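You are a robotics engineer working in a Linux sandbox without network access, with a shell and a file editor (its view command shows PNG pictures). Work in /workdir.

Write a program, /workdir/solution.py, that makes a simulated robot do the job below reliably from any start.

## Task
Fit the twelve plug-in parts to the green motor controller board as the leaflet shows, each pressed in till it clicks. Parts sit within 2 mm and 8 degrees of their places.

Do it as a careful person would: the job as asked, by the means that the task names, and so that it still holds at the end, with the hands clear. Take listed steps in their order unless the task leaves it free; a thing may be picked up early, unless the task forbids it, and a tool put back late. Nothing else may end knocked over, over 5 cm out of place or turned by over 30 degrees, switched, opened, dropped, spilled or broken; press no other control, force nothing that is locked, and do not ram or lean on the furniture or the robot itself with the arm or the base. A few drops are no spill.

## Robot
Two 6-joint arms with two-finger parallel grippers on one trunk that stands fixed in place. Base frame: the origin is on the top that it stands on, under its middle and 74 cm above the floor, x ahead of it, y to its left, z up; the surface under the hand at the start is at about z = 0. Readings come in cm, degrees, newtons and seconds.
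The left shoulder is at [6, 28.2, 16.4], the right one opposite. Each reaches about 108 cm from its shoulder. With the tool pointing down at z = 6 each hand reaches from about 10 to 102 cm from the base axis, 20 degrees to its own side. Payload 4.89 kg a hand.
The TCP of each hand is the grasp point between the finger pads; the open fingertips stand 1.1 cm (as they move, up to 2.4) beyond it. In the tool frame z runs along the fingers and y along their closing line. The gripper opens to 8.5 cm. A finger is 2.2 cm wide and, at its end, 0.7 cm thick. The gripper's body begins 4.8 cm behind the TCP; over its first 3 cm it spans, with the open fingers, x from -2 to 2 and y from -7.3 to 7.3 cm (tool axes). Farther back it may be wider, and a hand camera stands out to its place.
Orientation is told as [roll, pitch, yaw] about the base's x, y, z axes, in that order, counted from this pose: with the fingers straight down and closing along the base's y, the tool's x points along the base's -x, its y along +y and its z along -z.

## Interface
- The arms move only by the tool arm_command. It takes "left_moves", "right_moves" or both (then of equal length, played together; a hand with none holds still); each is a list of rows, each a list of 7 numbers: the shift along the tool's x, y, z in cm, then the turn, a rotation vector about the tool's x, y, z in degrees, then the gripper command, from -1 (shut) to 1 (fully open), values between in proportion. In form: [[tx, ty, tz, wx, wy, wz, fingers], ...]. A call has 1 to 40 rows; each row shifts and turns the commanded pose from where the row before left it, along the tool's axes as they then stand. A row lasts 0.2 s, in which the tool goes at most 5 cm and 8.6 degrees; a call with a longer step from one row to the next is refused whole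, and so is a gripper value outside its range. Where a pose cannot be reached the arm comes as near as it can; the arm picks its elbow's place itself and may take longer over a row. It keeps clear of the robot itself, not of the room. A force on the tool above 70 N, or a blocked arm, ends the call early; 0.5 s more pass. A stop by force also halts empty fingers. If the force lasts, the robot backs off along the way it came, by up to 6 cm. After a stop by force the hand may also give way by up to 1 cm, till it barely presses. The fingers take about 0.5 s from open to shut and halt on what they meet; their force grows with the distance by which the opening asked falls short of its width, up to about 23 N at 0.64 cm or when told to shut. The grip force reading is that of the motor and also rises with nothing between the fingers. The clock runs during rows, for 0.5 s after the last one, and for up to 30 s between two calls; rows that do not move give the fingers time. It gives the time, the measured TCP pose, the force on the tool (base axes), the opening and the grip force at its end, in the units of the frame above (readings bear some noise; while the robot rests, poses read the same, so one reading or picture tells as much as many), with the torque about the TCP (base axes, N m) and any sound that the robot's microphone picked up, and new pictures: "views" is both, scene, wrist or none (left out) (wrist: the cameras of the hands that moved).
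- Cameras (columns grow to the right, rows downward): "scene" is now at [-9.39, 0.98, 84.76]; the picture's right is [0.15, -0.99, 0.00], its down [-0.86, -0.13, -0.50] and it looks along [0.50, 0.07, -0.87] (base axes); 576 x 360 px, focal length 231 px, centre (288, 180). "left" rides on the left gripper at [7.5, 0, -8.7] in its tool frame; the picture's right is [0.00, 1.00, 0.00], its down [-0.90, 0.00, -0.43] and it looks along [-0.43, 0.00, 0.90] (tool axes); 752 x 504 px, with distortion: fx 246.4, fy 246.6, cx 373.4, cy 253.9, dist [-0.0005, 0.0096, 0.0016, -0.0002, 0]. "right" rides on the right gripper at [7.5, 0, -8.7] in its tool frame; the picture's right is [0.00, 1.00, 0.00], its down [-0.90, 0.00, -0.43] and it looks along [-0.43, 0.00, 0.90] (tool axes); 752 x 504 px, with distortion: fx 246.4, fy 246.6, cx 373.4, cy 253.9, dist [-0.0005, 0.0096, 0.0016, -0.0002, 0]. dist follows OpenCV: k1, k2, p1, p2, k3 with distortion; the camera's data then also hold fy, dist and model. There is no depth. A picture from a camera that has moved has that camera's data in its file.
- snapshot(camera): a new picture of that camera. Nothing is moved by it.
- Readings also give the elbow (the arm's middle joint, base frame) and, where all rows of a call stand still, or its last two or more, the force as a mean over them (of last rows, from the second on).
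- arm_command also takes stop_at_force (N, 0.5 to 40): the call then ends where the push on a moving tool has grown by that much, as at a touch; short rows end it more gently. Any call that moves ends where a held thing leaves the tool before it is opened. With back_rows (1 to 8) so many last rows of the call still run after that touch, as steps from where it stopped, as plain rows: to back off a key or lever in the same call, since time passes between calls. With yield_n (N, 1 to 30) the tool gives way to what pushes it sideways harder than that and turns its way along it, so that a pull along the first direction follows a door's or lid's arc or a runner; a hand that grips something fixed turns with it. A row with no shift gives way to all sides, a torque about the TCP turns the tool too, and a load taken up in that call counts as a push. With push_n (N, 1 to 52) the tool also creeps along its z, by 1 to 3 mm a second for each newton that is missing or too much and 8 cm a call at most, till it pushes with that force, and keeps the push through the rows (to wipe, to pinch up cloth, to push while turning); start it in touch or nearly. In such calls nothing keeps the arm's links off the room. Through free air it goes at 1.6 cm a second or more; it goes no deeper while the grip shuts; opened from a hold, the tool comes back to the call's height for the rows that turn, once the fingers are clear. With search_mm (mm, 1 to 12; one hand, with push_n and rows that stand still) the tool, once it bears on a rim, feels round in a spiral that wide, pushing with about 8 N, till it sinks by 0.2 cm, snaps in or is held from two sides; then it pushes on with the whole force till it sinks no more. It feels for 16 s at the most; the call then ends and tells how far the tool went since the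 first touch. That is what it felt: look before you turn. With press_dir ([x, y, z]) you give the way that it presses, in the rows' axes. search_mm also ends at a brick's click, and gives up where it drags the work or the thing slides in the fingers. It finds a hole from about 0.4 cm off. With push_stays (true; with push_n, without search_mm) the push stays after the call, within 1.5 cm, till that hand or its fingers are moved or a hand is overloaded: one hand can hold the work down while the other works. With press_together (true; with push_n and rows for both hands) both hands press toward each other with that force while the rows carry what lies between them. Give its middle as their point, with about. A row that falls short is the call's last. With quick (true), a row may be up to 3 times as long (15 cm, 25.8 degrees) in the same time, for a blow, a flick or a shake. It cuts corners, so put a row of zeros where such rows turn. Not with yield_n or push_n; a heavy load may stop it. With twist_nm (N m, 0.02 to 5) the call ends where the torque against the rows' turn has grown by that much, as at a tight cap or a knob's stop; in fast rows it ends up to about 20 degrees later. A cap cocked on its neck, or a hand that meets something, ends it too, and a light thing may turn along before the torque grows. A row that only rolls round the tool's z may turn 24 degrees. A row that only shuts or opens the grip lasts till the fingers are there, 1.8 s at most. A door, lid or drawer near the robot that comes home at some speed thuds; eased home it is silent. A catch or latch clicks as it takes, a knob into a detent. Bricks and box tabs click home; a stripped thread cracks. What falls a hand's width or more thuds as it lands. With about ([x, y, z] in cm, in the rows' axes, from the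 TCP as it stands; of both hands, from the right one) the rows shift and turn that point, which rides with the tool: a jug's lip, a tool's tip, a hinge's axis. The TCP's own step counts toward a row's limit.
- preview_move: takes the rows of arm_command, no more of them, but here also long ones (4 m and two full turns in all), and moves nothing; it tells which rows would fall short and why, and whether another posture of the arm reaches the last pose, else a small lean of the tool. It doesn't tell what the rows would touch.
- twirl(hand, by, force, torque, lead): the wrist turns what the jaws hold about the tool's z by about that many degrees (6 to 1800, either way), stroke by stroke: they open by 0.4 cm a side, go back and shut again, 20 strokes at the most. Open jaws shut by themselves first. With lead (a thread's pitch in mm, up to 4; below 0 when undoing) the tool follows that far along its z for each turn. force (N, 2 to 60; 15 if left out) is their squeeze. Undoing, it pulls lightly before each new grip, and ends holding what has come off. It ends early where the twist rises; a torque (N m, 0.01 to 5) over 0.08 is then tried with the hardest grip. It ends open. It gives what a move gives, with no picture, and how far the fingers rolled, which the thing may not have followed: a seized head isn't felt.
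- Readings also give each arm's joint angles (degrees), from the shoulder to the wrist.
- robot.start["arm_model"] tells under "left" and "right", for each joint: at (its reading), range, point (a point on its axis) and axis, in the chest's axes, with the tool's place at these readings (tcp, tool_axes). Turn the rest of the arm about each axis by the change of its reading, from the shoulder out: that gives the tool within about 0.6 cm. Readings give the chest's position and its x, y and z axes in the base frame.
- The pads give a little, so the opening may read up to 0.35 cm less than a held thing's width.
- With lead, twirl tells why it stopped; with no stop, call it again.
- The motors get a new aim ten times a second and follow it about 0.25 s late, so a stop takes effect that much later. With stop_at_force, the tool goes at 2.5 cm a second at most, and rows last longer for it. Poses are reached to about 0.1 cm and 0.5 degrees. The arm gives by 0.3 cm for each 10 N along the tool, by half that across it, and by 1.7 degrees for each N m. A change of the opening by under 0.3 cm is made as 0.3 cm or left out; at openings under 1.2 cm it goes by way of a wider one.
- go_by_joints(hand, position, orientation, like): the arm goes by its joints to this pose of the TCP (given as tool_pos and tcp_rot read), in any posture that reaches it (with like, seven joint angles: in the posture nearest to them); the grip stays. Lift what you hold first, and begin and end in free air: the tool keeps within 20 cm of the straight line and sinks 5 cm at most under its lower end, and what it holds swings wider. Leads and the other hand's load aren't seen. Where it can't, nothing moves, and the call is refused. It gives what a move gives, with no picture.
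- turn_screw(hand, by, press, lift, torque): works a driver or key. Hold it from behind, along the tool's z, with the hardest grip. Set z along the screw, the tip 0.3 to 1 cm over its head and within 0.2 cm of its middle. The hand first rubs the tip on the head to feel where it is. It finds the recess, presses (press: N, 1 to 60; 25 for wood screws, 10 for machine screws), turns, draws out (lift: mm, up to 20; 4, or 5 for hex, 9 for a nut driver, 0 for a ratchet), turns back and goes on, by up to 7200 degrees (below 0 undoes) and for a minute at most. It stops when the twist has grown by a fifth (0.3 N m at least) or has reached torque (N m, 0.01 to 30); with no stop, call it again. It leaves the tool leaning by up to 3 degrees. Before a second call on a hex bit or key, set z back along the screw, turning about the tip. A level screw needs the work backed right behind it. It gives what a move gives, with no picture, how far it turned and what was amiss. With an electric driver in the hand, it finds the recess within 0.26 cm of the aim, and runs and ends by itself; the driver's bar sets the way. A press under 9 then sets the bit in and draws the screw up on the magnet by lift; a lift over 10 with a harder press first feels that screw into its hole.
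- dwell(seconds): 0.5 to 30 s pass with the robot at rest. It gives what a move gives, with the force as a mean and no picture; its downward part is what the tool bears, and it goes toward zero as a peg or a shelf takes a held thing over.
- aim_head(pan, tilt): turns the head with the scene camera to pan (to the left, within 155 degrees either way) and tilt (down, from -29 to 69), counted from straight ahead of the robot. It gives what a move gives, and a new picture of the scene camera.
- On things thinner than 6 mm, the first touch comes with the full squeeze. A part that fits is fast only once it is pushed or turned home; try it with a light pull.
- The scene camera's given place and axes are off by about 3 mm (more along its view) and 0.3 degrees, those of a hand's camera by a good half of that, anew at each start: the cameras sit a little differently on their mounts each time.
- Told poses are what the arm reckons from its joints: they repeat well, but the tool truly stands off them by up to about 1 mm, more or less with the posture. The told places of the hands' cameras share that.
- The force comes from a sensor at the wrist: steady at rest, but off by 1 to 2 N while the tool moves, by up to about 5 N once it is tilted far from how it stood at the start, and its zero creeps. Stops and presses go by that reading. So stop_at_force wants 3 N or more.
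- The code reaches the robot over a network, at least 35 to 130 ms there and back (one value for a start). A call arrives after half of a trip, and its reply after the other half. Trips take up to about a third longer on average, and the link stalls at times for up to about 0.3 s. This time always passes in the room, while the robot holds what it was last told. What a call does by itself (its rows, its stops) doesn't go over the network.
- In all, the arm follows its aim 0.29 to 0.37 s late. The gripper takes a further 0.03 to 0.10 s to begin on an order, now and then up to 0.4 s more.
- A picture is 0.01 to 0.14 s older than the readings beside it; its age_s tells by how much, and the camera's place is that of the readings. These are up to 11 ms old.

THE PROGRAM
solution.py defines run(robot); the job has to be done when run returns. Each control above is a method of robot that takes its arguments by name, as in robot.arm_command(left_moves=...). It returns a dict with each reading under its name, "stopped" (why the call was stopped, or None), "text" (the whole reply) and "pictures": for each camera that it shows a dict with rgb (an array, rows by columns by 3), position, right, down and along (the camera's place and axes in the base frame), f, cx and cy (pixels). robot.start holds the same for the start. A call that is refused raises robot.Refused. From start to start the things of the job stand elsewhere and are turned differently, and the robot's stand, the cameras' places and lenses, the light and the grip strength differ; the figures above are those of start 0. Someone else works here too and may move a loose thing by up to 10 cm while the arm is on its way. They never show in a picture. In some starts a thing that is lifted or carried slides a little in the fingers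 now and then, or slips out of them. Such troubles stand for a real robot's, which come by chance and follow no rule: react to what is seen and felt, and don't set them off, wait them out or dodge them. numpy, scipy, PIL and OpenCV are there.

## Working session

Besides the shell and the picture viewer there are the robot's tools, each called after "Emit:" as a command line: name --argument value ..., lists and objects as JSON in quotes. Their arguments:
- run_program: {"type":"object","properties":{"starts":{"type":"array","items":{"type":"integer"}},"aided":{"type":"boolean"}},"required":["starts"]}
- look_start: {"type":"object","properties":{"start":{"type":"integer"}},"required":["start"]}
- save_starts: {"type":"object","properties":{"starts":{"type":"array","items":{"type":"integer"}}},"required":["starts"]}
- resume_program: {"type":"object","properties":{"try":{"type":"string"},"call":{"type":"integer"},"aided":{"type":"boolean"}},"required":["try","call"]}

Start 0 reads:
time_s: 0.0
left_tool_pos: [63.13, 28.4, 25.82]
left_tcp_rot: [0.0, 0.0, 0.0]
left_wrist_force: [0.0, 0.0, 0.0]
left_moment: [0.0, 0.0, 0.0]
left_width: 8.52
left_gripper_force: 0.1
left_joint angles: [0.2, 11.9, 0.0, 89.8, 101.7, 90.0, 0.2]
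left_elbow: [14.8, 41.29, 58.01]
right_tool_pos: [54.48, -24.73, 28.19]
right_tcp_rot: [0.0, 0.0, -0.1]
right_wrist_force: [0.0, 0.0, 0.0]
right_moment: [0.0, 0.0, 0.0]
right_width: 8.52
right_gripper_force: 0.1
right_joint angles: [4.5, 1.4, 0.0, 98.1, 99.5, 90.0, 4.6]
right_elbow: [7.01, -41.2, 58.89]
chest position: [0.01, 0.01, 16.41]
chest axes: [[1.0, -0.0002, 0.0], [0.0002, 1.0, 0.0], [0.0, 0.0, 1.0]]
head pan, tilt: [8.4, 59.9]
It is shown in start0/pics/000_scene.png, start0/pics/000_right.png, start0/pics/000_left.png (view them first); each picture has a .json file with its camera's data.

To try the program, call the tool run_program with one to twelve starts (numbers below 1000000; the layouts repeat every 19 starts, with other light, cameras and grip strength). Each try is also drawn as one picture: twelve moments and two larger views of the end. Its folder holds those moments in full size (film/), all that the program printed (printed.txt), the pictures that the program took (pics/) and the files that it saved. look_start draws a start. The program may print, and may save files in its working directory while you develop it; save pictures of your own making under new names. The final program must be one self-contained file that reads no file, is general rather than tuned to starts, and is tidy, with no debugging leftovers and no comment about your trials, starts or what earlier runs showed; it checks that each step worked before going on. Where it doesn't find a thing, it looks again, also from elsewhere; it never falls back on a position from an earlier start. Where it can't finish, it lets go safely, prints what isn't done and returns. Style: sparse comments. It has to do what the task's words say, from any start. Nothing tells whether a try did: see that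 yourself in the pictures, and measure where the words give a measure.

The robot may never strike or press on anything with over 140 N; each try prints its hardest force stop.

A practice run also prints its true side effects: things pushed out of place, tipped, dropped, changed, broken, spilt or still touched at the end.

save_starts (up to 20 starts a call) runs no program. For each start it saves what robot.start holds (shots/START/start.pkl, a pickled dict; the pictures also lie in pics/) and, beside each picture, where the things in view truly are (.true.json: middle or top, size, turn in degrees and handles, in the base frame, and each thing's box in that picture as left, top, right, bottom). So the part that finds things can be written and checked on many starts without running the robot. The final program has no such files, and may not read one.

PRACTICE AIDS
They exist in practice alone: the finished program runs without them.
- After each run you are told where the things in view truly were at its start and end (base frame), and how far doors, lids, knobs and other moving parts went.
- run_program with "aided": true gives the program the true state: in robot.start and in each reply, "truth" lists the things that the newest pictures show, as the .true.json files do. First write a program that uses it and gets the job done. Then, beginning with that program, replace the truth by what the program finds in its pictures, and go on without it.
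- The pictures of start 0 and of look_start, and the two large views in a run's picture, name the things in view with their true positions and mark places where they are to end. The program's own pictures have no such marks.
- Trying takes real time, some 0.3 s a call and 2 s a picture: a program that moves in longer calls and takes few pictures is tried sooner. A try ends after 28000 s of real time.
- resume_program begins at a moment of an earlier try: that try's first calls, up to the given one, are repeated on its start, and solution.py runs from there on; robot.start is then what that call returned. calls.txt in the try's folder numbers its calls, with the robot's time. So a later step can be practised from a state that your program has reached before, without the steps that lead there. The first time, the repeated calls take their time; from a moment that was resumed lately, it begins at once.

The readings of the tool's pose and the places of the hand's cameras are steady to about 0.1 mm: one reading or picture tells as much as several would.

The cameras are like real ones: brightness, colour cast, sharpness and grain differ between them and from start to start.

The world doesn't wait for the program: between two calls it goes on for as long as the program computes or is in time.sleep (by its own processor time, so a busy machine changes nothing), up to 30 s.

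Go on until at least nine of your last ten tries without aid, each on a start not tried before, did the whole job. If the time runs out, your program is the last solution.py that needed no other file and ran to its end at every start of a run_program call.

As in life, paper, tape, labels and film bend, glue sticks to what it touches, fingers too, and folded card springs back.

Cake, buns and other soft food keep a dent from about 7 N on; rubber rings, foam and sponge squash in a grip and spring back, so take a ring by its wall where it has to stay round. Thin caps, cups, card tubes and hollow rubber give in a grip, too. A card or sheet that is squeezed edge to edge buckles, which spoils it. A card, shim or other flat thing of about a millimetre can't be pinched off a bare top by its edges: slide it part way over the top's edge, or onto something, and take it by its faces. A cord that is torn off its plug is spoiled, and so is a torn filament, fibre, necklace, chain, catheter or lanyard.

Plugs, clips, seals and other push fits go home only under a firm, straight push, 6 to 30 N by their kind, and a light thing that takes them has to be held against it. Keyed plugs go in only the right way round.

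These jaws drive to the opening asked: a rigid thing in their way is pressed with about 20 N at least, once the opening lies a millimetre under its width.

```bash
cd /workdir; ls -laR . | head -50; cat start0/pics/*.json; nproc; free -g; python3 -c "import cv2, scipy, numpy; print(cv2.__version__, scipy.__version__, numpy.__version__)"; pip list 2>/dev/null
```

```text
.:
total 16
drwxr-xr-x  4 agent agent 4096 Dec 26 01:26 .
drwxr-xr-x 22 root  root  4096 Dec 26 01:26 ..
drwxr-xr-x  2 agent agent 4096 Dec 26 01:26 pics
drwxr-xr-x  3 agent agent 4096 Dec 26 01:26 start0

./pics:
total 8
drwxr-xr-x 2 agent agent 4096 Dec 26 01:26 .
drwxr-xr-x 4 agent agent 4096 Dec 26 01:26 ..

./start0:
total 12
drwxr-xr-x 3 agent agent 4096 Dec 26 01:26 .
drwxr-xr-x 4 agent agent 4096 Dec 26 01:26 ..
drwxr-xr-x 2 agent agent 4096 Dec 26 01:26 pics

./start0/pics:
total 1300
drwxr-xr-x 2 agent agent   4096 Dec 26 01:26 .
drwxr-xr-x 3 agent agent   4096 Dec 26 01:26 ..
-rw-r--r-- 1 agent agent    266 Jan  1  1970 000_left.json
-rw-r--r-- 1 agent agent 556104 Jan  1  1970 000_left.png
-rw-r--r-- 1 agent agent    270 Jan  1  1970 000_right.json
-rw-r--r-- 1 agent agent 470655 Jan  1  1970 000_right.png
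-rw-r--r-- 1 agent agent    194 Jan  1  1970 000_scene.json
-rw-r--r-- 1 agent agent 281070 Jan  1  1970 000_scene.png
{"position": [55.53, 28.42, 34.57], "right": [-0.0004, 1.0, 0.0], "down": [0.903, 0.0004, 0.4297], "along": [0.4297, 0.0002, -0.903], "f": 246.4, "cx": 373.4, "cy": 253.9, "fy": 246.6, "dist": [-0.0005, 0.0096, 0.0016, -0.0002, 0], "model": "radial", "age_s": 0.088}{"position": [46.99, -24.79, 37.01], "right": [0.0011, 1.0, 0.001], "down": [0.9031, -0.0014, 0.4295], "along": [0.4295, 0.0004, -0.9031], "f": 246.4, "cx": 373.4, "cy": 253.9, "fy": 246.6, "dist": [-0.0005, 0.0096, 0.0016, -0.0002, 0], "model": "radial", "age_s": 0.08}{"position": [-9.39, 0.98, 84.76], "right": [0.1465, -0.9892, 0.0], "down": [-0.8557, -0.1267, -0.5017], "along": [0.4962, 0.0735, -0.8651], "f": 231.2, "cx": 288.0, "cy": 180.0, "age_s": 0.092}2
               total        used        free      shared  buff/cache   available
Mem:               3           0           3           0           0           3
Swap:              0           0           0
4.12.0 1.16.1 2.3.5
```

View /workdir/start0/pics/000_scene.png

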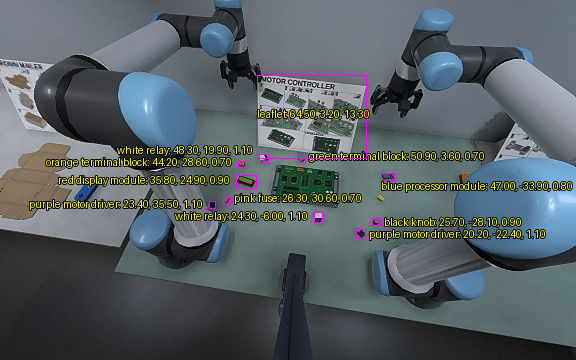

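View /workdir/start0/pics/000_right.png

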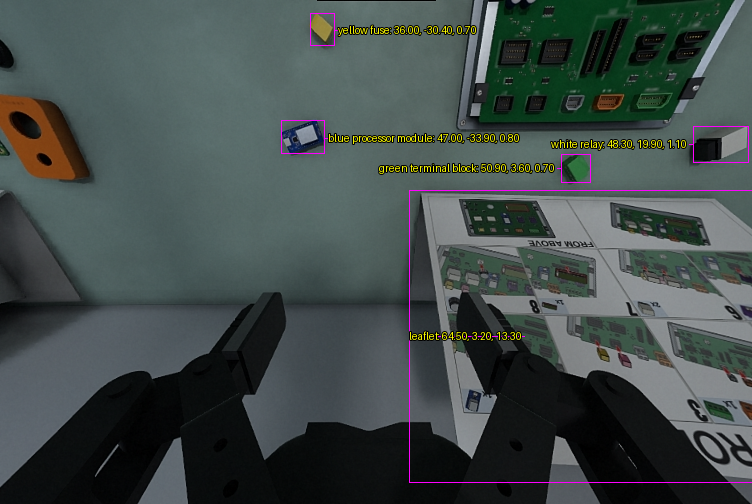

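View /workdir/start0/pics/000_left.png

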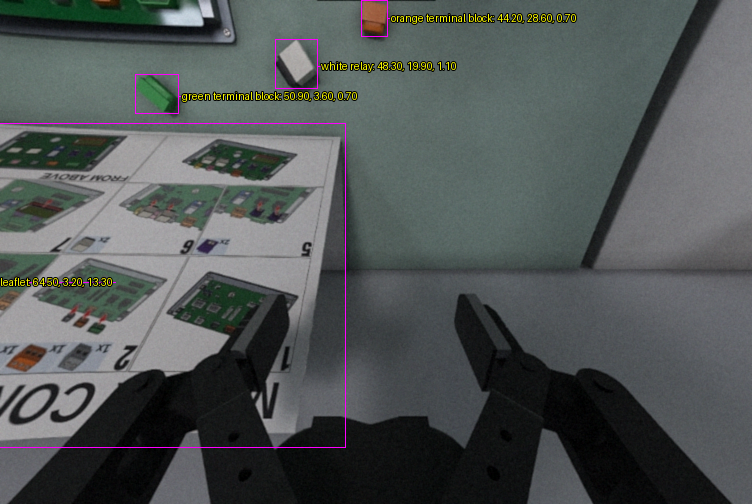

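Emit:
save_starts --starts '[0,1,2,3,4,5,6,7,8,9,10,11,12,13,14,15,16,17,18]'

```text
shots/0: start.pkl, pics/000_scene.true.json, pics/000_right.true.json, pics/000_left.true.json
shots/1: start.pkl, pics/000_scene.true.json, pics/000_right.true.json, pics/000_left.true.json
shots/2: start.pkl, pics/000_scene.true.json, pics/000_right.true.json, pics/000_left.true.json
shots/3: start.pkl, pics/000_scene.true.json, pics/000_right.true.json, pics/000_left.true.json
shots/4: start.pkl, pics/000_scene.true.json, pics/000_right.true.json, pics/000_left.true.json
shots/5: start.pkl, pics/000_scene.true.json, pics/000_right.true.json, pics/000_left.true.json
shots/6: start.pkl, pics/000_scene.true.json, pics/000_right.true.json, pics/000_left.true.json
shots/7: start.pkl, pics/000_scene.true.json, pics/000_right.true.json, pics/000_left.true.json
shots/8: start.pkl, pics/000_scene.true.json, pics/000_right.true.json, pics/000_left.true.json
shots/9: start.pkl, pics/000_scene.true.json, pics/000_right.true.json, pics/000_left.true.json
shots/10: start.pkl, pics/000_scene.true.json, pics/000_right.true.json, pics/000_left.true.json
shots/11: start.pkl, pics/000_scene.true.json, pics/000_right.true.json, pics/000_left.true.json
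shots/12: start.pkl, pics/000_scene.true.json, pics/000_right.true.json, pics/000_left.true.json
shots/13: start.pkl, pics/000_scene.true.json, pics/000_right.true.json, pics/000_left.true.json
shots/14: start.pkl, pics/000_scene.true.json, pics/000_right.true.json, pics/000_left.true.json
shots/15: start.pkl, pics/000_scene.true.json, pics/000_right.true.json, pics/000_left.true.json
shots/16: start.pkl, pics/000_scene.true.json, pics/000_right.true.json, pics/000_left.true.json
shots/17: start.pkl, pics/000_scene.true.json, pics/000_right.true.json, pics/000_left.true.json
shots/18: start.pkl, pics/000_scene.true.json, pics/000_right.true.json, pics/000_left.true.json
```

```bash
cd /workdir; ls shots/0 shots/0/pics; cat shots/0/pics/000_scene.true.json; echo; python3 -c "
import pickle
d=pickle.load(open('shots/0/start.pkl','rb'))
for k,v in d.items():
    if k=='pictures':
        for c,p in v.items(): print(c,{a:(b if a!='rgb' else b.shape) for a,b in p.items()})
    else: print(k,repr(v))
"
```

```text
shots/0:
pics
start.pkl

shots/0/pics:
000_left.json
000_left.png
000_left.true.json
000_right.json
000_right.png
000_right.true.json
000_scene.json
000_scene.png
000_scene.true.json
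{"time_s": 0.0, "things": [{"name": "green terminal block", "centre": [50.9, 3.6, 0.7], "size": [3.2, 1.4, 2.1], "yaw": 44.0, "tilt": 90, "foot_top_z": [0.0, 1.4], "box": [297, 154, 305, 162]}, {"name": "orange terminal block", "centre": [44.2, 28.6, 0.7], "size": [2.4, 1.4, 2.1], "yaw": -98.0, "tilt": 90, "foot_top_z": [0.0, 1.4], "box": [238, 161, 245, 167]}, {"name": "pink fuse", "centre": [26.3, 30.6, 0.7], "size": [1.5, 1.3, 2.2], "yaw": -111.0, "tilt": 90, "foot_top_z": [0.0, 1.3], "box": [223, 197, 230, 204]}, {"name": "yellow fuse", "centre": [36.0, -30.4, 0.7], "size": [1.5, 1.3, 2.2], "yaw": 143.0, "tilt": 90, "foot_top_z": [0.0, 1.3]}, {"name": "white relay", "centre": [48.3, 19.9, 1.1], "size": [2.8, 2.1, 3.4], "yaw": -148.0, "tilt": 90, "foot_top_z": [0.0, 2.1], "box": [259, 154, 268, 163]}, {"name": "white relay", "centre": [24.3, -6.0, 1.1], "size": [2.8, 2.1, 3.4], "yaw": 97.0, "tilt": 90, "foot_top_z": [0.0, 2.1], "box": [314, 212, 322, 222]}, {"name": "purple motor driver", "centre": [20.2, -22.4, 1.1], "size": [2.1, 2.6, 2.1], "yaw": 134.0, "tilt": 0, "foot_top_z": [0.0, 2.1], "box": [356, 229, 365, 238]}, {"name": "purple motor driver", "centre": [23.4, 35.5, 1.1], "size": [2.1, 2.6, 2.1], "yaw": 108.0, "tilt": 0, "foot_top_z": [0.0, 2.1], "box": [209, 201, 215, 208]}, {"name": "blue processor module", "centre": [47.0, -33.9, 0.8], "size": [2.7, 5.0, 1.6], "yaw": 17.0, "tilt": 0, "foot_top_z": [0.0, 1.6], "box": [381, 173, 394, 180]}, {"name": "red display module", "centre": [35.8, 24.9, 0.9], "size": [7.6, 3.6, 1.7], "yaw": 78.0, "tilt": 0, "foot_top_z": [0.0, 1.7], "box": [236, 175, 256, 188]}, {"name": "black knob", "centre": [25.7, -28.1, 0.9], "size": [2.3, 2.3, 1.8], "yaw": 109.0, "tilt": 0, "foot_top_z": [0.0, 1.8], "box": [372, 218, 380, 225]},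 {"name": "leaflet", "centre": [64.5, 3.2, 13.3], "size": [42.0, 19.3, 26.5], "yaw": -91.0, "tilt": 0, "foot_top_z": [0.0, 26.5], "box": [257, 75, 366, 158]}]}
stopped None
text 'time_s: 0.0\nleft_tool_pos: [63.13, 28.4, 25.82]\nleft_tcp_rot: [0.0, 0.0, 0.0]\nleft_wrist_force: [0.0, 0.0, 0.0]\nleft_moment: [0.0, 0.0, 0.0]\nleft_width: 8.52\nleft_gripper_force: 0.1\nleft_joint angles: [0.2, 11.9, 0.0, 89.8, 101.7, 90.0, 0.2]\nleft_elbow: [14.8, 41.29, 58.01]\nright_tool_pos: [54.48, -24.73, 28.19]\nright_tcp_rot: [0.0, 0.0, -0.1]\nright_wrist_force: [0.0, 0.0, 0.0]\nright_moment: [0.0, 0.0, 0.0]\nright_width: 8.52\nright_gripper_force: 0.1\nright_joint angles: [4.5, 1.4, 0.0, 98.1, 99.5, 90.0, 4.6]\nright_elbow: [7.01, -41.2, 58.89]\nchest position: [0.01, 0.01, 16.41]\nchest axes: [[1.0, -0.0002, 0.0], [0.0002, 1.0, 0.0], [0.0, 0.0, 1.0]]\nhead pan, tilt: [8.4, 59.9]'
time_s 0.0
left_tool_pos [63.13, 28.4, 25.82]
left_tcp_rot [0.0, 0.0, 0.0]
left_wrist_force [0.0, 0.0, 0.0]
left_moment [0.0, 0.0, 0.0]
left_width 8.52
left_gripper_force 0.1
left_joint angles [0.2, 11.9, 0.0, 89.8, 101.7, 90.0, 0.2]
left_elbow [14.8, 41.29, 58.01]
right_tool_pos [54.48, -24.73, 28.19]
right_tcp_rot [0.0, 0.0, -0.1]
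right_wrist_force [0.0, 0.0, 0.0]
right_moment [0.0, 0.0, 0.0]
right_width 8.52
right_gripper_force 0.1
right_joint angles [4.5, 1.4, 0.0, 98.1, 99.5, 90.0, 4.6]
right_elbow [7.01, -41.2, 58.89]
chest position [0.01, 0.01, 16.41]
chest axes [[1.0, -0.0002, 0.0], [0.0002, 1.0, 0.0], [0.0, 0.0, 1.0]]
head pan, tilt [8.4, 59.9]
scene {'position': array([-9.39,  0.98, 84.76]), 'right': array([ 0.1465, -0.9892,  0.    ]), 'down': array([-0.8557, -0.1267, -0.5017]), 'along': array([ 0.4962,  0.0735, -0.8651]), 'f': 231.2, 'cx': 288.0, 'cy': 180.0, 'age_s': 0.092, 'rgb': (360, 576, 3)}
right {'position': array([ 46.99, -24.79,  37.01]), 'right': array([0.0011, 1.    , 0.001 ]), 'down': array([ 0.9031, -0.0014,  0.4295]), 'along': array([ 4.295e-01,  4.000e-04, -9.031e-01]), 'f': 246.4, 'cx': 373.4, 'cy': 253.9, 'fy': 246.6, 'dist': array([-0.0005,  0.0096,  0.0016, -0.0002,  0.    ]), 'model': 'radial', 'age_s': 0.08, 'rgb': (504, 752, 3)}
left {'position': array([55.53, 28.42, 34.57]), 'right': array([-4.e-04,  1.e+00,  0.e+00]), 'down': array([9.030e-01, 4.000e-04, 4.297e-01]), 'along': array([ 4.297e-01,  2.000e-04, -9.030e-01]), 'f': 246.4, 'cx': 373.4, 'cy': 253.9, 'fy': 246.6, 'dist': array([-0.0005,  0.0096,  0.0016, -0.0002,  0.    ]), 'model': 'radial', 'age_s': 0.088, 'rgb': (504, 752, 3)}
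arm_model {'left': {'at': [0.16, 11.92, 0.0, 89.79, 101.7, 89.96, 0.19], 'range': [[-170.0, 170.0], [-95.0, 112.0], [0.0, 0.0], [2.0, 164.0], [-66.0, 273.0], [-170.0, 170.0], [-175.0, 175.0]], 'point': [[6.0, 42.0, 0.0], [5.96, 28.2, 0.0], [5.96, 28.2, 0.0], [14.78, 41.28, 41.59], [53.16, 41.17, 33.63], [53.12, 28.47, 33.63], [63.12, 28.43, 23.63]], 'axis': [[0.0, 0.0, -1.0], [0.0028, 1.0, 0.0], [0.0, 0.0, 0.0], [0.0028, 1.0, 0.0], [-0.0028, -1.0, 0.0], [1.0, -0.0028, -0.0001], [0.0001, 0.0006, 1.0]], 'slides': [False, False, False, False, False, False, False], 'tcp': [63.12, 28.42, 9.42], 'tool_axes': [[-1.0, -0.0005, 0.0001], [-0.0005, 1.0, -0.0006], [-0.0001, -0.0006, -1.0]]}, 'right': {'at': [4.53, 1.4, 0.0, 98.11, 99.49, 90.0, 4.58], 'range': [[-170.0, 170.0], [-95.0, 112.0], [0.0, 0.0], [2.0, 164.0], [-66.0, 273.0], [-170.0, 170.0], [-175.0, 175.0]], 'point': [[6.0, -42.0, 0.0], [4.91, -28.24, 0.0], [4.91, -28.24, 0.0], [6.98, -41.22, 42.49], [45.52, -38.17, 36.01], [44.52, -25.51, 36.01], [54.48, -24.72, 26.01]], 'axis': [[0.0, 0.0, 1.0], [-0.079, 0.9969, 0.0], [0.0, 0.0, 0.0], [-0.079, 0.9969, 0.0], [0.079, -0.9969, 0.0], [-0.9969, -0.079, 0.0005], [-0.0005, -0.0001, -1.0]], 'slides': [False, False, False, False, False, False, False], 'tcp': [54.48, -24.72, 11.8], 'tool_axes': [[-1.0, 0.0009, 0.0005], [0.0009, 1.0, -0.0001], [-0.0005, -0.0001, -1.0]]}}
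```

```bash
cd /workdir; python3 -c "
import cv2, numpy as np
ims=[cv2.imread(f'shots/{i}/pics/000_scene.png') for i in range(19)]
ims.append(ims[0]*0)
for k in range(2):
    sub=ims[k*9:k*9+9] if k==0 else ims[9:18]
    m=np.vstack([np.hstack(sub[r*3:r*3+3]) for r in range(3)])
    cv2.imwrite(f'pics/m{k}.png',m)
"
```

```text
(no output)
```

View /workdir/pics/m0.png

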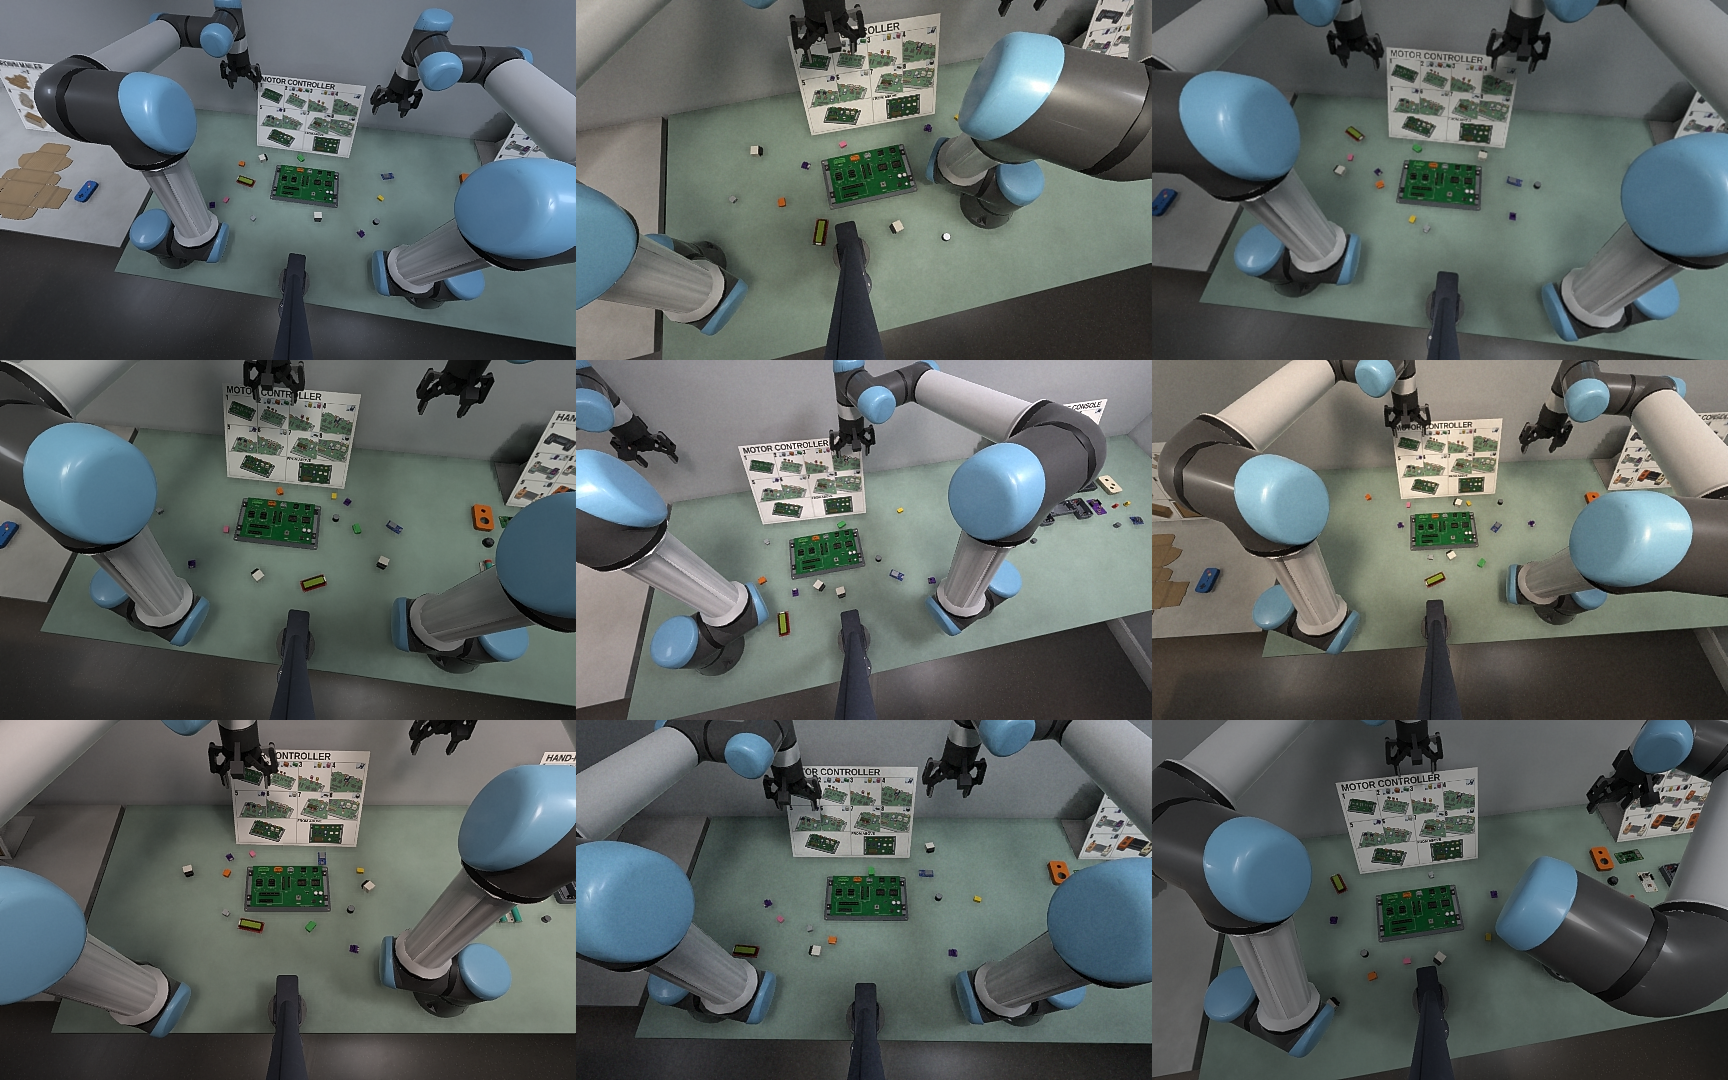

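```bash
cd /workdir; python3 -c "
import json,pickle
for i in range(19):
    T={}
    for c in ['scene','left','right']:
        for t in json.load(open(f'shots/{i}/pics/000_{c}.true.json'))['things']:
            T[(t['name'],tuple(t['centre']))]=t
    d=pickle.load(open(f'shots/{i}/start.pkl','rb'))
    print('==',i,d['left_tool_pos'],d['right_tool_pos'],d['chest position'],d['head pan, tilt'],d['pictures']['left']['f'],d['pictures']['scene']['f'])
    for k,t in sorted(T.items()): print('  ',t['name'],t['centre'],t['size'],t['yaw'],t['tilt'])
" | head -150
```

```text
== 0 [63.13, 28.4, 25.82] [54.48, -24.73, 28.19] [0.01, 0.01, 16.41] [8.4, 59.9] 246.4 231.2
   black knob [25.7, -28.1, 0.9] [2.3, 2.3, 1.8] 109.0 0
   blue processor module [47.0, -33.9, 0.8] [2.7, 5.0, 1.6] 17.0 0
   green terminal block [50.9, 3.6, 0.7] [3.2, 1.4, 2.1] 44.0 90
   leaflet [64.5, 3.2, 13.3] [42.0, 19.3, 26.5] -91.0 0
   orange terminal block [44.2, 28.6, 0.7] [2.4, 1.4, 2.1] -98.0 90
   pink fuse [26.3, 30.6, 0.7] [1.5, 1.3, 2.2] -111.0 90
   purple motor driver [20.2, -22.4, 1.1] [2.1, 2.6, 2.1] 134.0 0
   purple motor driver [23.4, 35.5, 1.1] [2.1, 2.6, 2.1] 108.0 0
   red display module [35.8, 24.9, 0.9] [7.6, 3.6, 1.7] 78.0 0
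   white relay [24.3, -6.0, 1.1] [2.8, 2.1, 3.4] 97.0 90
   white relay [48.3, 19.9, 1.1] [2.8, 2.1, 3.4] -148.0 90
   yellow fuse [36.0, -30.4, 0.7] [1.5, 1.3, 2.2] 143.0 90
== 1 [38.53, -4.98, 35.41] [44.57, -52.76, 33.26] [-0.0, -0.0, 16.42] [-12.8, 68.4] 246.4 289.5
   black knob [-0.8, -27.2, 0.9] [2.3, 2.3, 1.8] -113.0 0
   blue processor module [24.6, -35.8, 0.8] [2.7, 5.0, 1.6] -50.0 0
   green terminal block [15.4, -33.9, 0.7] [3.2, 1.4, 2.1] 105.0 90
   grey terminal block [24.1, 31.4, 0.7] [1.7, 1.4, 2.1] -47.0 90
   leaflet [49.8, -16.2, 13.3] [42.0, 19.3, 26.5] -91.0 0
   orange grip cover [32.8, -77.0, 1.0] [5.6, 9.2, 1.9] -93.0 0
   orange terminal block [19.8, 17.2, 0.7] [2.4, 1.4, 2.1] 1.0 90
   pink fuse [34.9, -4.4, 0.7] [1.5, 1.3, 2.2] -165.0 90
   purple motor driver [30.1, 8.4, 1.1] [2.1, 2.6, 2.1] -29.0 0
   purple motor driver [34.6, -32.9, 1.1] [2.1, 2.6, 2.1] 150.0 0
   red display module [8.5, 7.3, 0.9] [7.6, 3.6, 1.7] 161.0 0
   white relay [4.9, -14.1, 1.1] [2.8, 2.1, 3.4] 14.0 90
   white relay [38.4, 22.8, 1.1] [2.8, 2.1, 3.4] 173.0 90
   yellow fuse [36.2, -44.0, 0.7] [1.5, 1.3, 2.2] -56.0 90
== 2 [58.99, 30.42, 28.76] [54.89, -11.73, 34.66] [0.01, 0.0, 16.39] [5.5, 60.2] 246.4 290.1
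   black knob [40.3, -26.9, 0.9] [2.3, 2.3, 1.8] 175.0 0
   blue processor module [41.1, -19.5, 0.8] [2.7, 5.0, 1.6] -14.0 0
   green terminal block [51.1, 14.7, 0.7] [3.2, 1.4, 2.1] 58.0 90
   grey terminal block [21.5, 7.6, 0.7] [1.7, 1.4, 2.1] 68.0 90
   leaflet [64.7, 4.6, 13.3] [42.0, 19.3, 26.5] -91.0 0
   orange terminal block [35.2, 24.8, 0.7] [2.4, 1.4, 2.1] 122.0 90
   pink fuse [44.8, 37.3, 0.7] [1.5, 1.3, 2.2] 91.0 90
   purple motor driver [28.4, -18.6, 1.1] [2.1, 2.6, 2.1] 84.0 0
   purple motor driver [40.0, 26.5, 1.1] [2.1, 2.6, 2.1] -39.0 0
   red display module [55.3, 38.4, 0.9] [7.6, 3.6, 1.7] -124.0 0
   white relay [39.1, 39.5, 1.1] [2.8, 2.1, 3.4] -19.0 90
   white relay [50.3, -8.6, 1.1] [2.8, 2.1, 3.4] -101.0 90
   yellow fuse [24.2, 12.3, 0.7] [1.5, 1.3, 2.2] -108.0 90
== 3 [54.76, 12.23, 33.94] [53.69, -28.52, 35.28] [0.02, -0.0, 16.4] [7.4, 63.2] 246.4 290.3
   black knob [41.6, -8.8, 0.9] [2.3, 2.3, 1.8] -149.0 0
   blue processor module [40.7, -27.9, 0.8] [2.7, 5.0, 1.6] -32.0 0
   green terminal block [38.4, -15.7, 0.7] [3.2, 1.4, 2.1] 20.0 90
   grey terminal block [37.2, 50.4, 0.7] [1.7, 1.4, 2.1] -136.0 90
   leaflet [63.9, 10.0, 13.3] [42.0, 19.3, 26.5] -90.0 0
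   orange grip cover [47.8, -57.0, 1.0] [5.6, 9.2, 1.9] -93.0 0
   orange terminal block [50.1, 11.3, 0.7] [2.4, 1.4, 2.1] 25.0 90
   pink fuse [32.8, 26.5, 0.7] [1.5, 1.3, 2.2] -86.0 90
   purple motor driver [19.6, 34.3, 1.1] [2.1, 2.6, 2.1] -74.0 0
   purple motor driver [48.5, -12.3, 1.1] [2.1, 2.6, 2.1] 58.0 0
   red display module [18.3, -3.3, 0.9] [7.6, 3.6, 1.7] -65.0 0
   white relay [18.5, 13.6, 1.1] [2.8, 2.1, 3.4] -43.0 90
   white relay [27.2, -23.8, 1.1] [2.8, 2.1, 3.4] 68.0 90
   yellow fuse [50.4, -7.7, 0.7] [1.5, 1.3, 2.2] -89.0 90
== 4 [61.28, 50.96, 27.93] [55.14, -10.3, 25.62] [0.03, 0.0, 16.39] [-11.2, 61.6] 246.4 245.8
   black knob [26.3, -13.8, 0.9] [2.3, 2.3, 1.8] 133.0 0
   blue processor module [18.6, -18.9, 0.8] [2.7, 5.0, 1.6] -37.0 0
   green terminal block [43.8, -2.6, 0.7] [3.2, 1.4, 2.1] -64.0 90
   grey terminal block [41.5, 26.8, 0.7] [1.7, 1.4, 2.1] 115.0 90
   leaflet [58.5, 6.9, 13.3] [42.0, 19.3, 26.5] -94.0 0
   orange terminal block [26.1, 28.7, 0.7] [2.4, 1.4, 2.1] -67.0 90
   purple motor driver [14.2, -30.5, 1.1] [2.1, 2.6, 2.1] 175.0 0
   purple motor driver [19.4, 17.4, 1.1] [2.1, 2.6, 2.1] 92.0 0
   red display module [9.6, 21.9, 0.9] [7.6, 3.6, 1.7] 3.0 0
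   white relay [16.1, 1.8, 1.1] [2.8, 2.1, 3.4] 98.0 90
   white relay [20.0, 8.8, 1.1] [2.8, 2.1, 3.4] 136.0 90
   yellow fuse [45.7, -27.5, 0.7] [1.5, 1.3, 2.2] 20.0 90
== 5 [59.41, 5.47, 30.19] [50.11, -36.54, 29.56] [-0.01, 0.0, 16.4] [-3.6, 62.7] 246.4 233.4
   black knob [50.3, -30.9, 0.9] [2.3, 2.3, 1.8] 37.0 0
   blue processor module [37.9, -27.0, 0.8] [2.7, 5.0, 1.6] -133.0 0
   green terminal block [22.4, -18.6, 0.7] [3.2, 1.4, 2.1] 141.0 90
   leaflet [64.6, -8.4, 13.3] [42.0, 19.3, 26.5] -89.0 0
   orange terminal block [56.3, 27.0, 0.7] [2.4, 1.4, 2.1] 28.0 90
   pink fuse [51.0, 9.2, 0.7] [1.5, 1.3, 2.2] 85.0 90
   purple motor driver [38.5, -42.0, 1.1] [2.1, 2.6, 2.1] -58.0 0
   purple motor driver [41.0, 12.4, 1.1] [2.1, 2.6, 2.1] 14.0 0
   red display module [17.0, -0.5, 0.9] [7.6, 3.6, 1.7] 112.0 0
   white relay [26.3, -7.1, 1.1] [2.8, 2.1, 3.4] -61.0 90
   white relay [50.7, -12.1, 1.1] [2.8, 2.1, 3.4] -25.0 90
   yellow fuse [50.4, -16.9, 0.7] [1.5, 1.3, 2.2] -67.0 90
== 6 [46.49, 9.55, 35.2] [61.39, -38.13, 32.8] [-0.0, -0.0, 16.4] [0.5, 62.8] 246.4 296.0
   black knob [30.0, -19.7, 0.9] [2.3, 2.3, 1.8] 148.0 0
   blue processor module [49.3, -11.8, 0.8] [2.7, 5.0, 1.6] -91.0 0
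   green terminal block [24.3, -7.0, 0.7] [3.2, 1.4, 2.1] -41.0 90
   grey terminal block [28.7, 18.9, 0.7] [1.7, 1.4, 2.1] 147.0 90
   leaflet [64.5, -3.3, 13.3] [42.0, 19.3, 26.5] -92.0 0
   orange grip cover [47.8, -67.0, 1.0] [5.6, 9.2, 1.9] -93.0 0
   orange terminal block [43.3, 20.2, 0.7] [2.4, 1.4, 2.1] -21.0 90
   pink fuse [51.1, 12.1, 0.7] [1.5, 1.3, 2.2] -55.0 90
   purple motor driver [17.2, -19.5, 1.1] [2.1, 2.6, 2.1] -15.0 0
   purple motor driver [49.6, 19.7, 1.1] [2.1, 2.6, 2.1] -58.0 0
   red display module [24.6, 11.0, 0.9] [7.6, 3.6, 1.7] 78.0 0
   white relay [38.2, -25.9, 1.1] [2.8, 2.1, 3.4] -49.0 90
   white relay [43.8, 32.8, 1.1] [2.8, 2.1, 3.4] 109.0 90
   yellow fuse [44.3, -24.3, 0.7] [1.5, 1.3, 2.2] 172.0 90
== 7 [52.57, 19.59, 26.38] [51.97, -21.15, 31.87] [0.01, -0.01, 16.39] [0.5, 61.6] 246.4 290.2
   black knob [37.9, -24.1, 0.9] [2.3, 2.3, 1.8] 133.0 0
   blue processor module [47.5, -20.8, 0.8] [2.7, 5.0, 1.6] 177.0 0
   green terminal block [48.2, -1.8, 0.7] [3.2, 1.4, 2.1] -177.0 90
   grey terminal block [26.4, 17.7, 0.7] [1.7, 1.4, 2.1] -73.0 90
   leaflet [64.0, 5.5, 13.3] [42.0, 19.3, 26.5] -90.0 0
   orange terminal block [22.4, 10.3, 0.7] [2.4, 1.4, 2.1] 85.0 90
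   pink fuse [29.4, 27.5, 0.7] [1.5, 1.3, 2.2] -41.0 90
   purple motor driver [18.7, -26.2, 1.1] [2.1, 2.6, 2.1] -7.0 0
   purple motor driver [35.0, 32.5, 1.1] [2.1, 2.6, 2.1] -145.0 0
   red display module [18.8, 36.3, 0.9] [7.6, 3.6, 1.7] 85.0 0
   white relay [18.8, 15.3, 1.1] [2.8, 2.1, 3.4] -9.0 90
   white relay [58.4, -23.1, 1.1] [2.8, 2.1, 3.4] 104.0 90
   yellow fuse [37.3, -36.9, 0.7] [1.5, 1.3, 2.2] 158.0 90
== 8 [55.92, -4.81, 31.44] [35.77, -51.75, 30.85] [0.03, 0.0, 16.39] [-9.2, 63.7] 246.4 281.1
   black knob [16.5, 17.9, 0.9] [2.3, 2.3, 1.8] -102.0 0
   blue processor module [28.6, -40.3, 0.8] [2.7, 5.0, 1.6] -38.0 0
   cream cell rest [18.8, -68.0, 0.5] [8.4, 5.6, 1.0] -90.0 0
   green terminal block [22.5, -38.5, 0.7] [3.2, 1.4, 2.1] 162.0 90
   grey terminal block [40.8, -6.0, 0.7] [1.7, 1.4, 2.1] 105.0 90
   leaflet [55.0, -2.6, 13.3] [42.0, 19.3, 26.5] -90.0 0
   orange grip cover [37.8, -67.0, 1.0] [5.6, 9.2, 1.9] -93.0 0
   orange terminal block [9.4, 16.0, 0.7] [2.4, 1.4, 2.1] -77.0 90
   pink fuse [12.2, 5.5, 0.7] [1.5, 1.3, 2.2] -2.0 90
   purple motor driver [29.1, 27.3, 1.1] [2.1, 2.6, 2.1] 76.0 0
   purple motor driver [30.1, -25.7, 1.1] [2.1, 2.6, 2.1] 87.0 0
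   red display module [42.4, 25.7, 0.9] [7.6, 3.6, 1.7] 22.0 0
   teal lithium cell [18.8, -65.8, 1.3] [1.8, 6.5, 1.8] -90.0 0
   white relay [3.3, 27.5, 1.1] [2.8, 2.1, 3.4] -139.0 90
   white relay [11.3, -4.2, 1.1] [2.8, 2.1, 3.4] 43.0 90
   yellow fuse [15.7, -20.3, 0.7] [1.5, 1.3, 2.2] -106.0 90
== 9 [60.24, 26.68, 27.27] [63.91, -31.08, 29.85] [-0.01, 0.0, 16.39] [-1.1, 64.3] 246.4 279.6
   black knob [31.1, -13.6, 0.9] [2.3, 2.3, 1.8] 21.0 0
   blue processor module [30.5, -28.4, 0.8] [2.7, 5.0, 1.6] 37.0 0
   green terminal block [44.5, 9.4, 0.7] [3.2, 1.4, 2.1] 25.0 90
   grey terminal block [42.7, -5.3, 0.7] [1.7, 1.4, 2.1] -161.0 90
   leaflet [58.1, 14.3, 13.3] [42.0, 19.3, 26.5] -91.0 0
   orange terminal block [21.2, 11.1, 0.7] [2.4, 1.4, 2.1] -51.0 90
   pink fuse [31.9, 25.1, 0.7] [1.5, 1.3, 2.2] 150.0 90
   purple motor driver [15.7, -13.3, 1.1] [2.1, 2.6, 2.1] 133.0 0
   purple motor driver [40.7, 34.7, 1.1] [2.1, 2.6, 2.1] -168.0 0
   red display module [17.9, -4.3, 0.9] [7.6, 3.6, 1.7] 76.0 0
   white relay [37.5, 29.6, 1.1] [2.8, 2.1, 3.4] 167.0 90
   white relay [41.9, -19.5, 1.1] [2.8, 2.1, 3.4] 17.0 90
   yellow fuse [44.4, -29.5, 0.7] [1.5, 1.3, 2.2] -72.0 90
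== 10 [46.82, 7.59, 29.55] [47.1, -45.04, 26.89] [0.0, 0.01, 16.4] [11.2, 62.5] 246.4 244.5
   black knob [30.1, -23.9, 0.9] [2.3, 2.3, 1.8] 20.0 0
   blue processor module [10.0, -18.7, 0.8] [2.7, 5.0, 1.6] -114.0 0
   green main board [32.8, -73.0, 0.4] [9.6, 4.6, 0.9] -86.0 0
   green terminal block [39.2, -28.5, 0.7] [3.2, 1.4, 2.1] -130.0 90
   grey terminal block [13.4, 24.8, 0.7] [1.7, 1.4, 2.1] 136.0 90
   leaflet [49.5, 2.6, 13.3] [42.0, 19.3, 26.5] -91.0 0Exception ignored on flushing sys.stdout:
BrokenPipeError: [Errno 32] Broken pipe
```

```bash
mkdir -p /workdir/dev && cd /workdir/dev && cat > lib0.py <<'EOF'
import math, pickle
import numpy as np
import cv2
from scipy.spatial.transform import Rotation as Rot

R0 = np.diag([-1.0, 1.0, -1.0])
def rpy(r, p, y):
    return Rot.from_euler('xyz', [r, p, y], degrees=True).as_matrix() @ R0
def to_rpy(R):
    return Rot.from_matrix(R @ R0.T).as_euler('xyz', degrees=True)

class Bot:
    def __init__(s, robot):
        s.r = robot; s.last = robot.start; s.g = {'left': 1.0, 'right': 1.0}; s.log = []
    def pose(s, h):
        return np.array(s.last[h + '_tool_pos'], float), rpy(*s.last[h + '_tcp_rot'])
    def rows(s, h, p, R, step=4.5, turn=8.0, start=None):
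        p0, Ra = start or s.pose(h)
        rv = Rot.from_matrix(Ra.T @ R).as_rotvec()
        n = max(1, math.ceil(np.linalg.norm(p - p0) / step), math.ceil(np.degrees(np.linalg.norm(rv)) / turn))
        out = []
        for i in range(n):
            Ri = Ra @ Rot.from_rotvec(rv * i / n).as_matrix()
            out.append([*map(float, Ri.T @ (p - p0) / n), *map(float, np.degrees(rv / n)), s.g[h]])
        return out
    def cmd(s, h, rows, **k):
        for i in range(0, len(rows), 40):
            s.last = s.r.arm_command(**{h + '_moves': rows[i:i + 40]}, **k)
        return s.last
    def move(s, h, p, R, step=4.5, **k):
        r = s.cmd(h, s.rows(h, np.array(p, float), R, step), **k)
        print(h, np.round(p, 2), np.round(to_rpy(R), 1), '->', r[h + '_tool_pos'], r[h + '_tcp_rot'], r['stopped'], r['time_s'])
        return r
    def snap(s, c, tag=''):
        r = s.r.snapshot(camera=c)
        s.log.append((tag, c, r))
        return r
    def save(s, name='log.pkl'):
        pickle.dump(s.log, open(name, 'wb'))
EOF
cat > e1.py <<'EOF'
def run(robot):
    b = Bot(robot)
    b.move('left', [45, 30, 30], rpy(0, 0, 0))
    b.move('right', [40, -24, 30], rpy(0, 0, 0))
    for y in (-8, 3, 14):
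        if y == 14:
            b.move('left', [40, 40, 30], rpy(0, 0, 0))
        r = b.move('right', [60, y, 27], rpy(0, -50, 0))
        print(r['text'])
        b.snap('right', 'leaf')
        b.move('right', [55, y, 17], rpy(0, -50, 0))
        b.snap('right', 'leaf')
    b.move('right', [40, 3, 22], rpy(0, 0, 0))
    r = b.snap('right', 'board')
    print(r)
    b.move('right', [48, 0, 15], rpy(0, 0, 0))
    b.snap('right', 'board')
    for x in (38, 45):
        for y in (-6, 6):
            b.move('right', [x, y, 7], rpy(0, 0, 0))
            b.snap('right', 'board')
    b.save()
EOF
cat lib0.py e1.py > ../solution.py
```

```text
(no output)
```

Emit:
run_program --starts '[0]' --aided true

```text
start 0: the program ran to its end; ended at 25 s after 27 calls; force stops 0; side effects: none; picture: runs/002_start0/film.png
truly, at the start (base frame, cm): green terminal block middle [50.9, 3.6, 0.7], turned 44.0 degrees; orange terminal block middle [44.2, 28.6, 0.7], turned -98.0 degrees; pink fuse middle [26.3, 30.6, 0.7], turned -111.0 degrees; yellow fuse middle [36.0, -30.4, 0.7], turned 143.0 degrees; white relay middle [48.3, 19.9, 1.1], turned -148.0 degrees; white relay middle [24.3, -6.0, 1.1], turned 97.0 degrees; purple motor driver middle [20.2, -22.4, 1.1], turned 134.0 degrees; purple motor driver middle [23.4, 35.5, 1.1], turned 108.0 degrees; blue processor module middle [47.0, -33.9, 0.8], turned 17.0 degrees; red display module middle [35.8, 24.9, 0.9], turned 78.0 degrees; black knob middle [25.7, -28.1, 0.9], turned 109.0 degrees; leaflet middle [64.5, 3.2, 13.3], turned -91.0 degrees
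truly, at the end (base frame, cm): green terminal block middle [50.9, 3.6, 0.7], turned 44.0 degrees; orange terminal block middle [44.2, 28.6, 0.7], turned -98.0 degrees; pink fuse middle [26.3, 30.6, 0.7], turned -111.0 degrees; white relay middle [48.3, 19.9, 1.1], turned -148.0 degrees; white relay middle [24.3, -6.0, 1.1], turned 97.0 degrees; purple motor driver middle [20.2, -22.4, 1.1], turned 134.0 degrees; red display module middle [35.8, 24.9, 0.9], turned 78.0 degrees; black knob middle [25.7, -28.1, 0.9], turned 109.0 degrees; leaflet middle [64.5, 3.2, 13.3], turned -91.0 degrees
 0, 'foot_top_z': [0.0, 2.1]}, {'name': 'purple motor driver', 'centre': [23.4, 35.5, 1.1], 'size': [2.1, 2.6, 2.1], 'yaw': 108.0, 'tilt': 0, 'foot_top_z': [0.0, 2.1]}, {'name': 'blue processor module', 'centre': [47.0, -33.9, 0.8], 'size': [2.7, 5.0, 1.6], 'yaw': 17.0, 'tilt': 0, 'foot_top_z': [0.0, 1.6]}, {'name': 'red display module', 'centre': [35.8, 24.9, 0.9], 'size': [7.6, 3.6, 1.7], 'yaw': 78.0, 'tilt': 0, 'foot_top_z': [0.0, 1.7]}, {'name': 'black knob', 'centre': [25.7, -28.1, 0.9], 'size': [2.3, 2.3, 1.8], 'yaw': 109.0, 'tilt': 0, 'foot_top_z': [0.0, 1.8]}, {'name': 'leaflet', 'centre': [64.5, 3.2, 13.3], 'size': [42.0, 19.3, 26.5], 'yaw': -91.0, 'tilt': 0, 'foot_top_z': [0.0, 26.5]}], 'pictures': {'right': {'position': array([32.48,  3.05, 30.85]), 'right': array([-0.0015,  1.    , -0.0012]), 'down': array([0.9027, 0.0018, 0.4302]), 'along': array([ 4.302e-01, -4.000e-04, -9.027e-01]), 'f': 246.4, 'cx': 373.4, 'cy': 253.9, 'fy': 246.6, 'dist': array([-0.0005,  0.0096,  0.0016, -0.0002,  0.    ]), 'model': 'radial', 'age_s': 0.078, 'rgb': array([[[ 95, 117, 114],
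        [ 98, 119, 117],
        [ 97, 118, 116],
        ...,
        [ 41,  22,  62],
        [ 39,  22,  59],
        [ 38,  22,  58]],

       [[ 96, 117, 115],
        [ 98, 119, 116],
        [ 98, 118, 116],
        ...,
        [ 42,  28,  59],
        [ 61,  48,  76],
        [110,  99, 126]],

       [[ 97, 117, 116],
        [ 98, 119, 118],
        [ 98, 117, 117],
        ...,
        [ 44,  33,  58],
        [ 41,  31,  55],
        [ 40,  30,  56]],

       ...,

       [[ 13,  15,  17],
        [ 14,  15,  17],
        [ 13,  16,  17],
        ...,
        [ 97, 102, 107],
        [ 95, 101, 105],
        [ 92,  99, 104]],

       [[ 14,  16,  18],
        [ 15,  17,  18],
        [ 14,  16,  17],
        ...,
        [ 62,  66,  71],
        [ 98, 102, 107],
        [ 96, 102, 108]],

       [[ 15,  16,  20],
        [ 14,  16,  18],
        [ 14,  16,  17],
        ...,
        [ 15,  18,  22],
        [ 56,  60,  64],
        [ 98, 103, 107]]], shape=(504, 752, 3), dtype=uint8)}}}
right [48  0 15] [0. 0. 0.] -> [47.97, -0.09, 14.95] [-0.1, 0.2, 0.1] None 18.8
right [38 -6  7] [0. 0. 0.] -> [37.92, -5.91, 6.99] [-0.1, 0.1, -0.4] None 20.4
right [38  6  7] [0. 0. 0.] -> [38.02, 6.04, 7.02] [-0.3, 0.0, 0.1] None 21.9
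right [45 -6  7] [0. 0. 0.] -> [44.99, -6.06, 6.94] [0.4, 0.1, 0.1] None 23.6
right [45  6  7] [0. 0. 0.] -> [45.0, 6.07, 6.99] [-0.1, -0.4, 0.1] None 25.2
```

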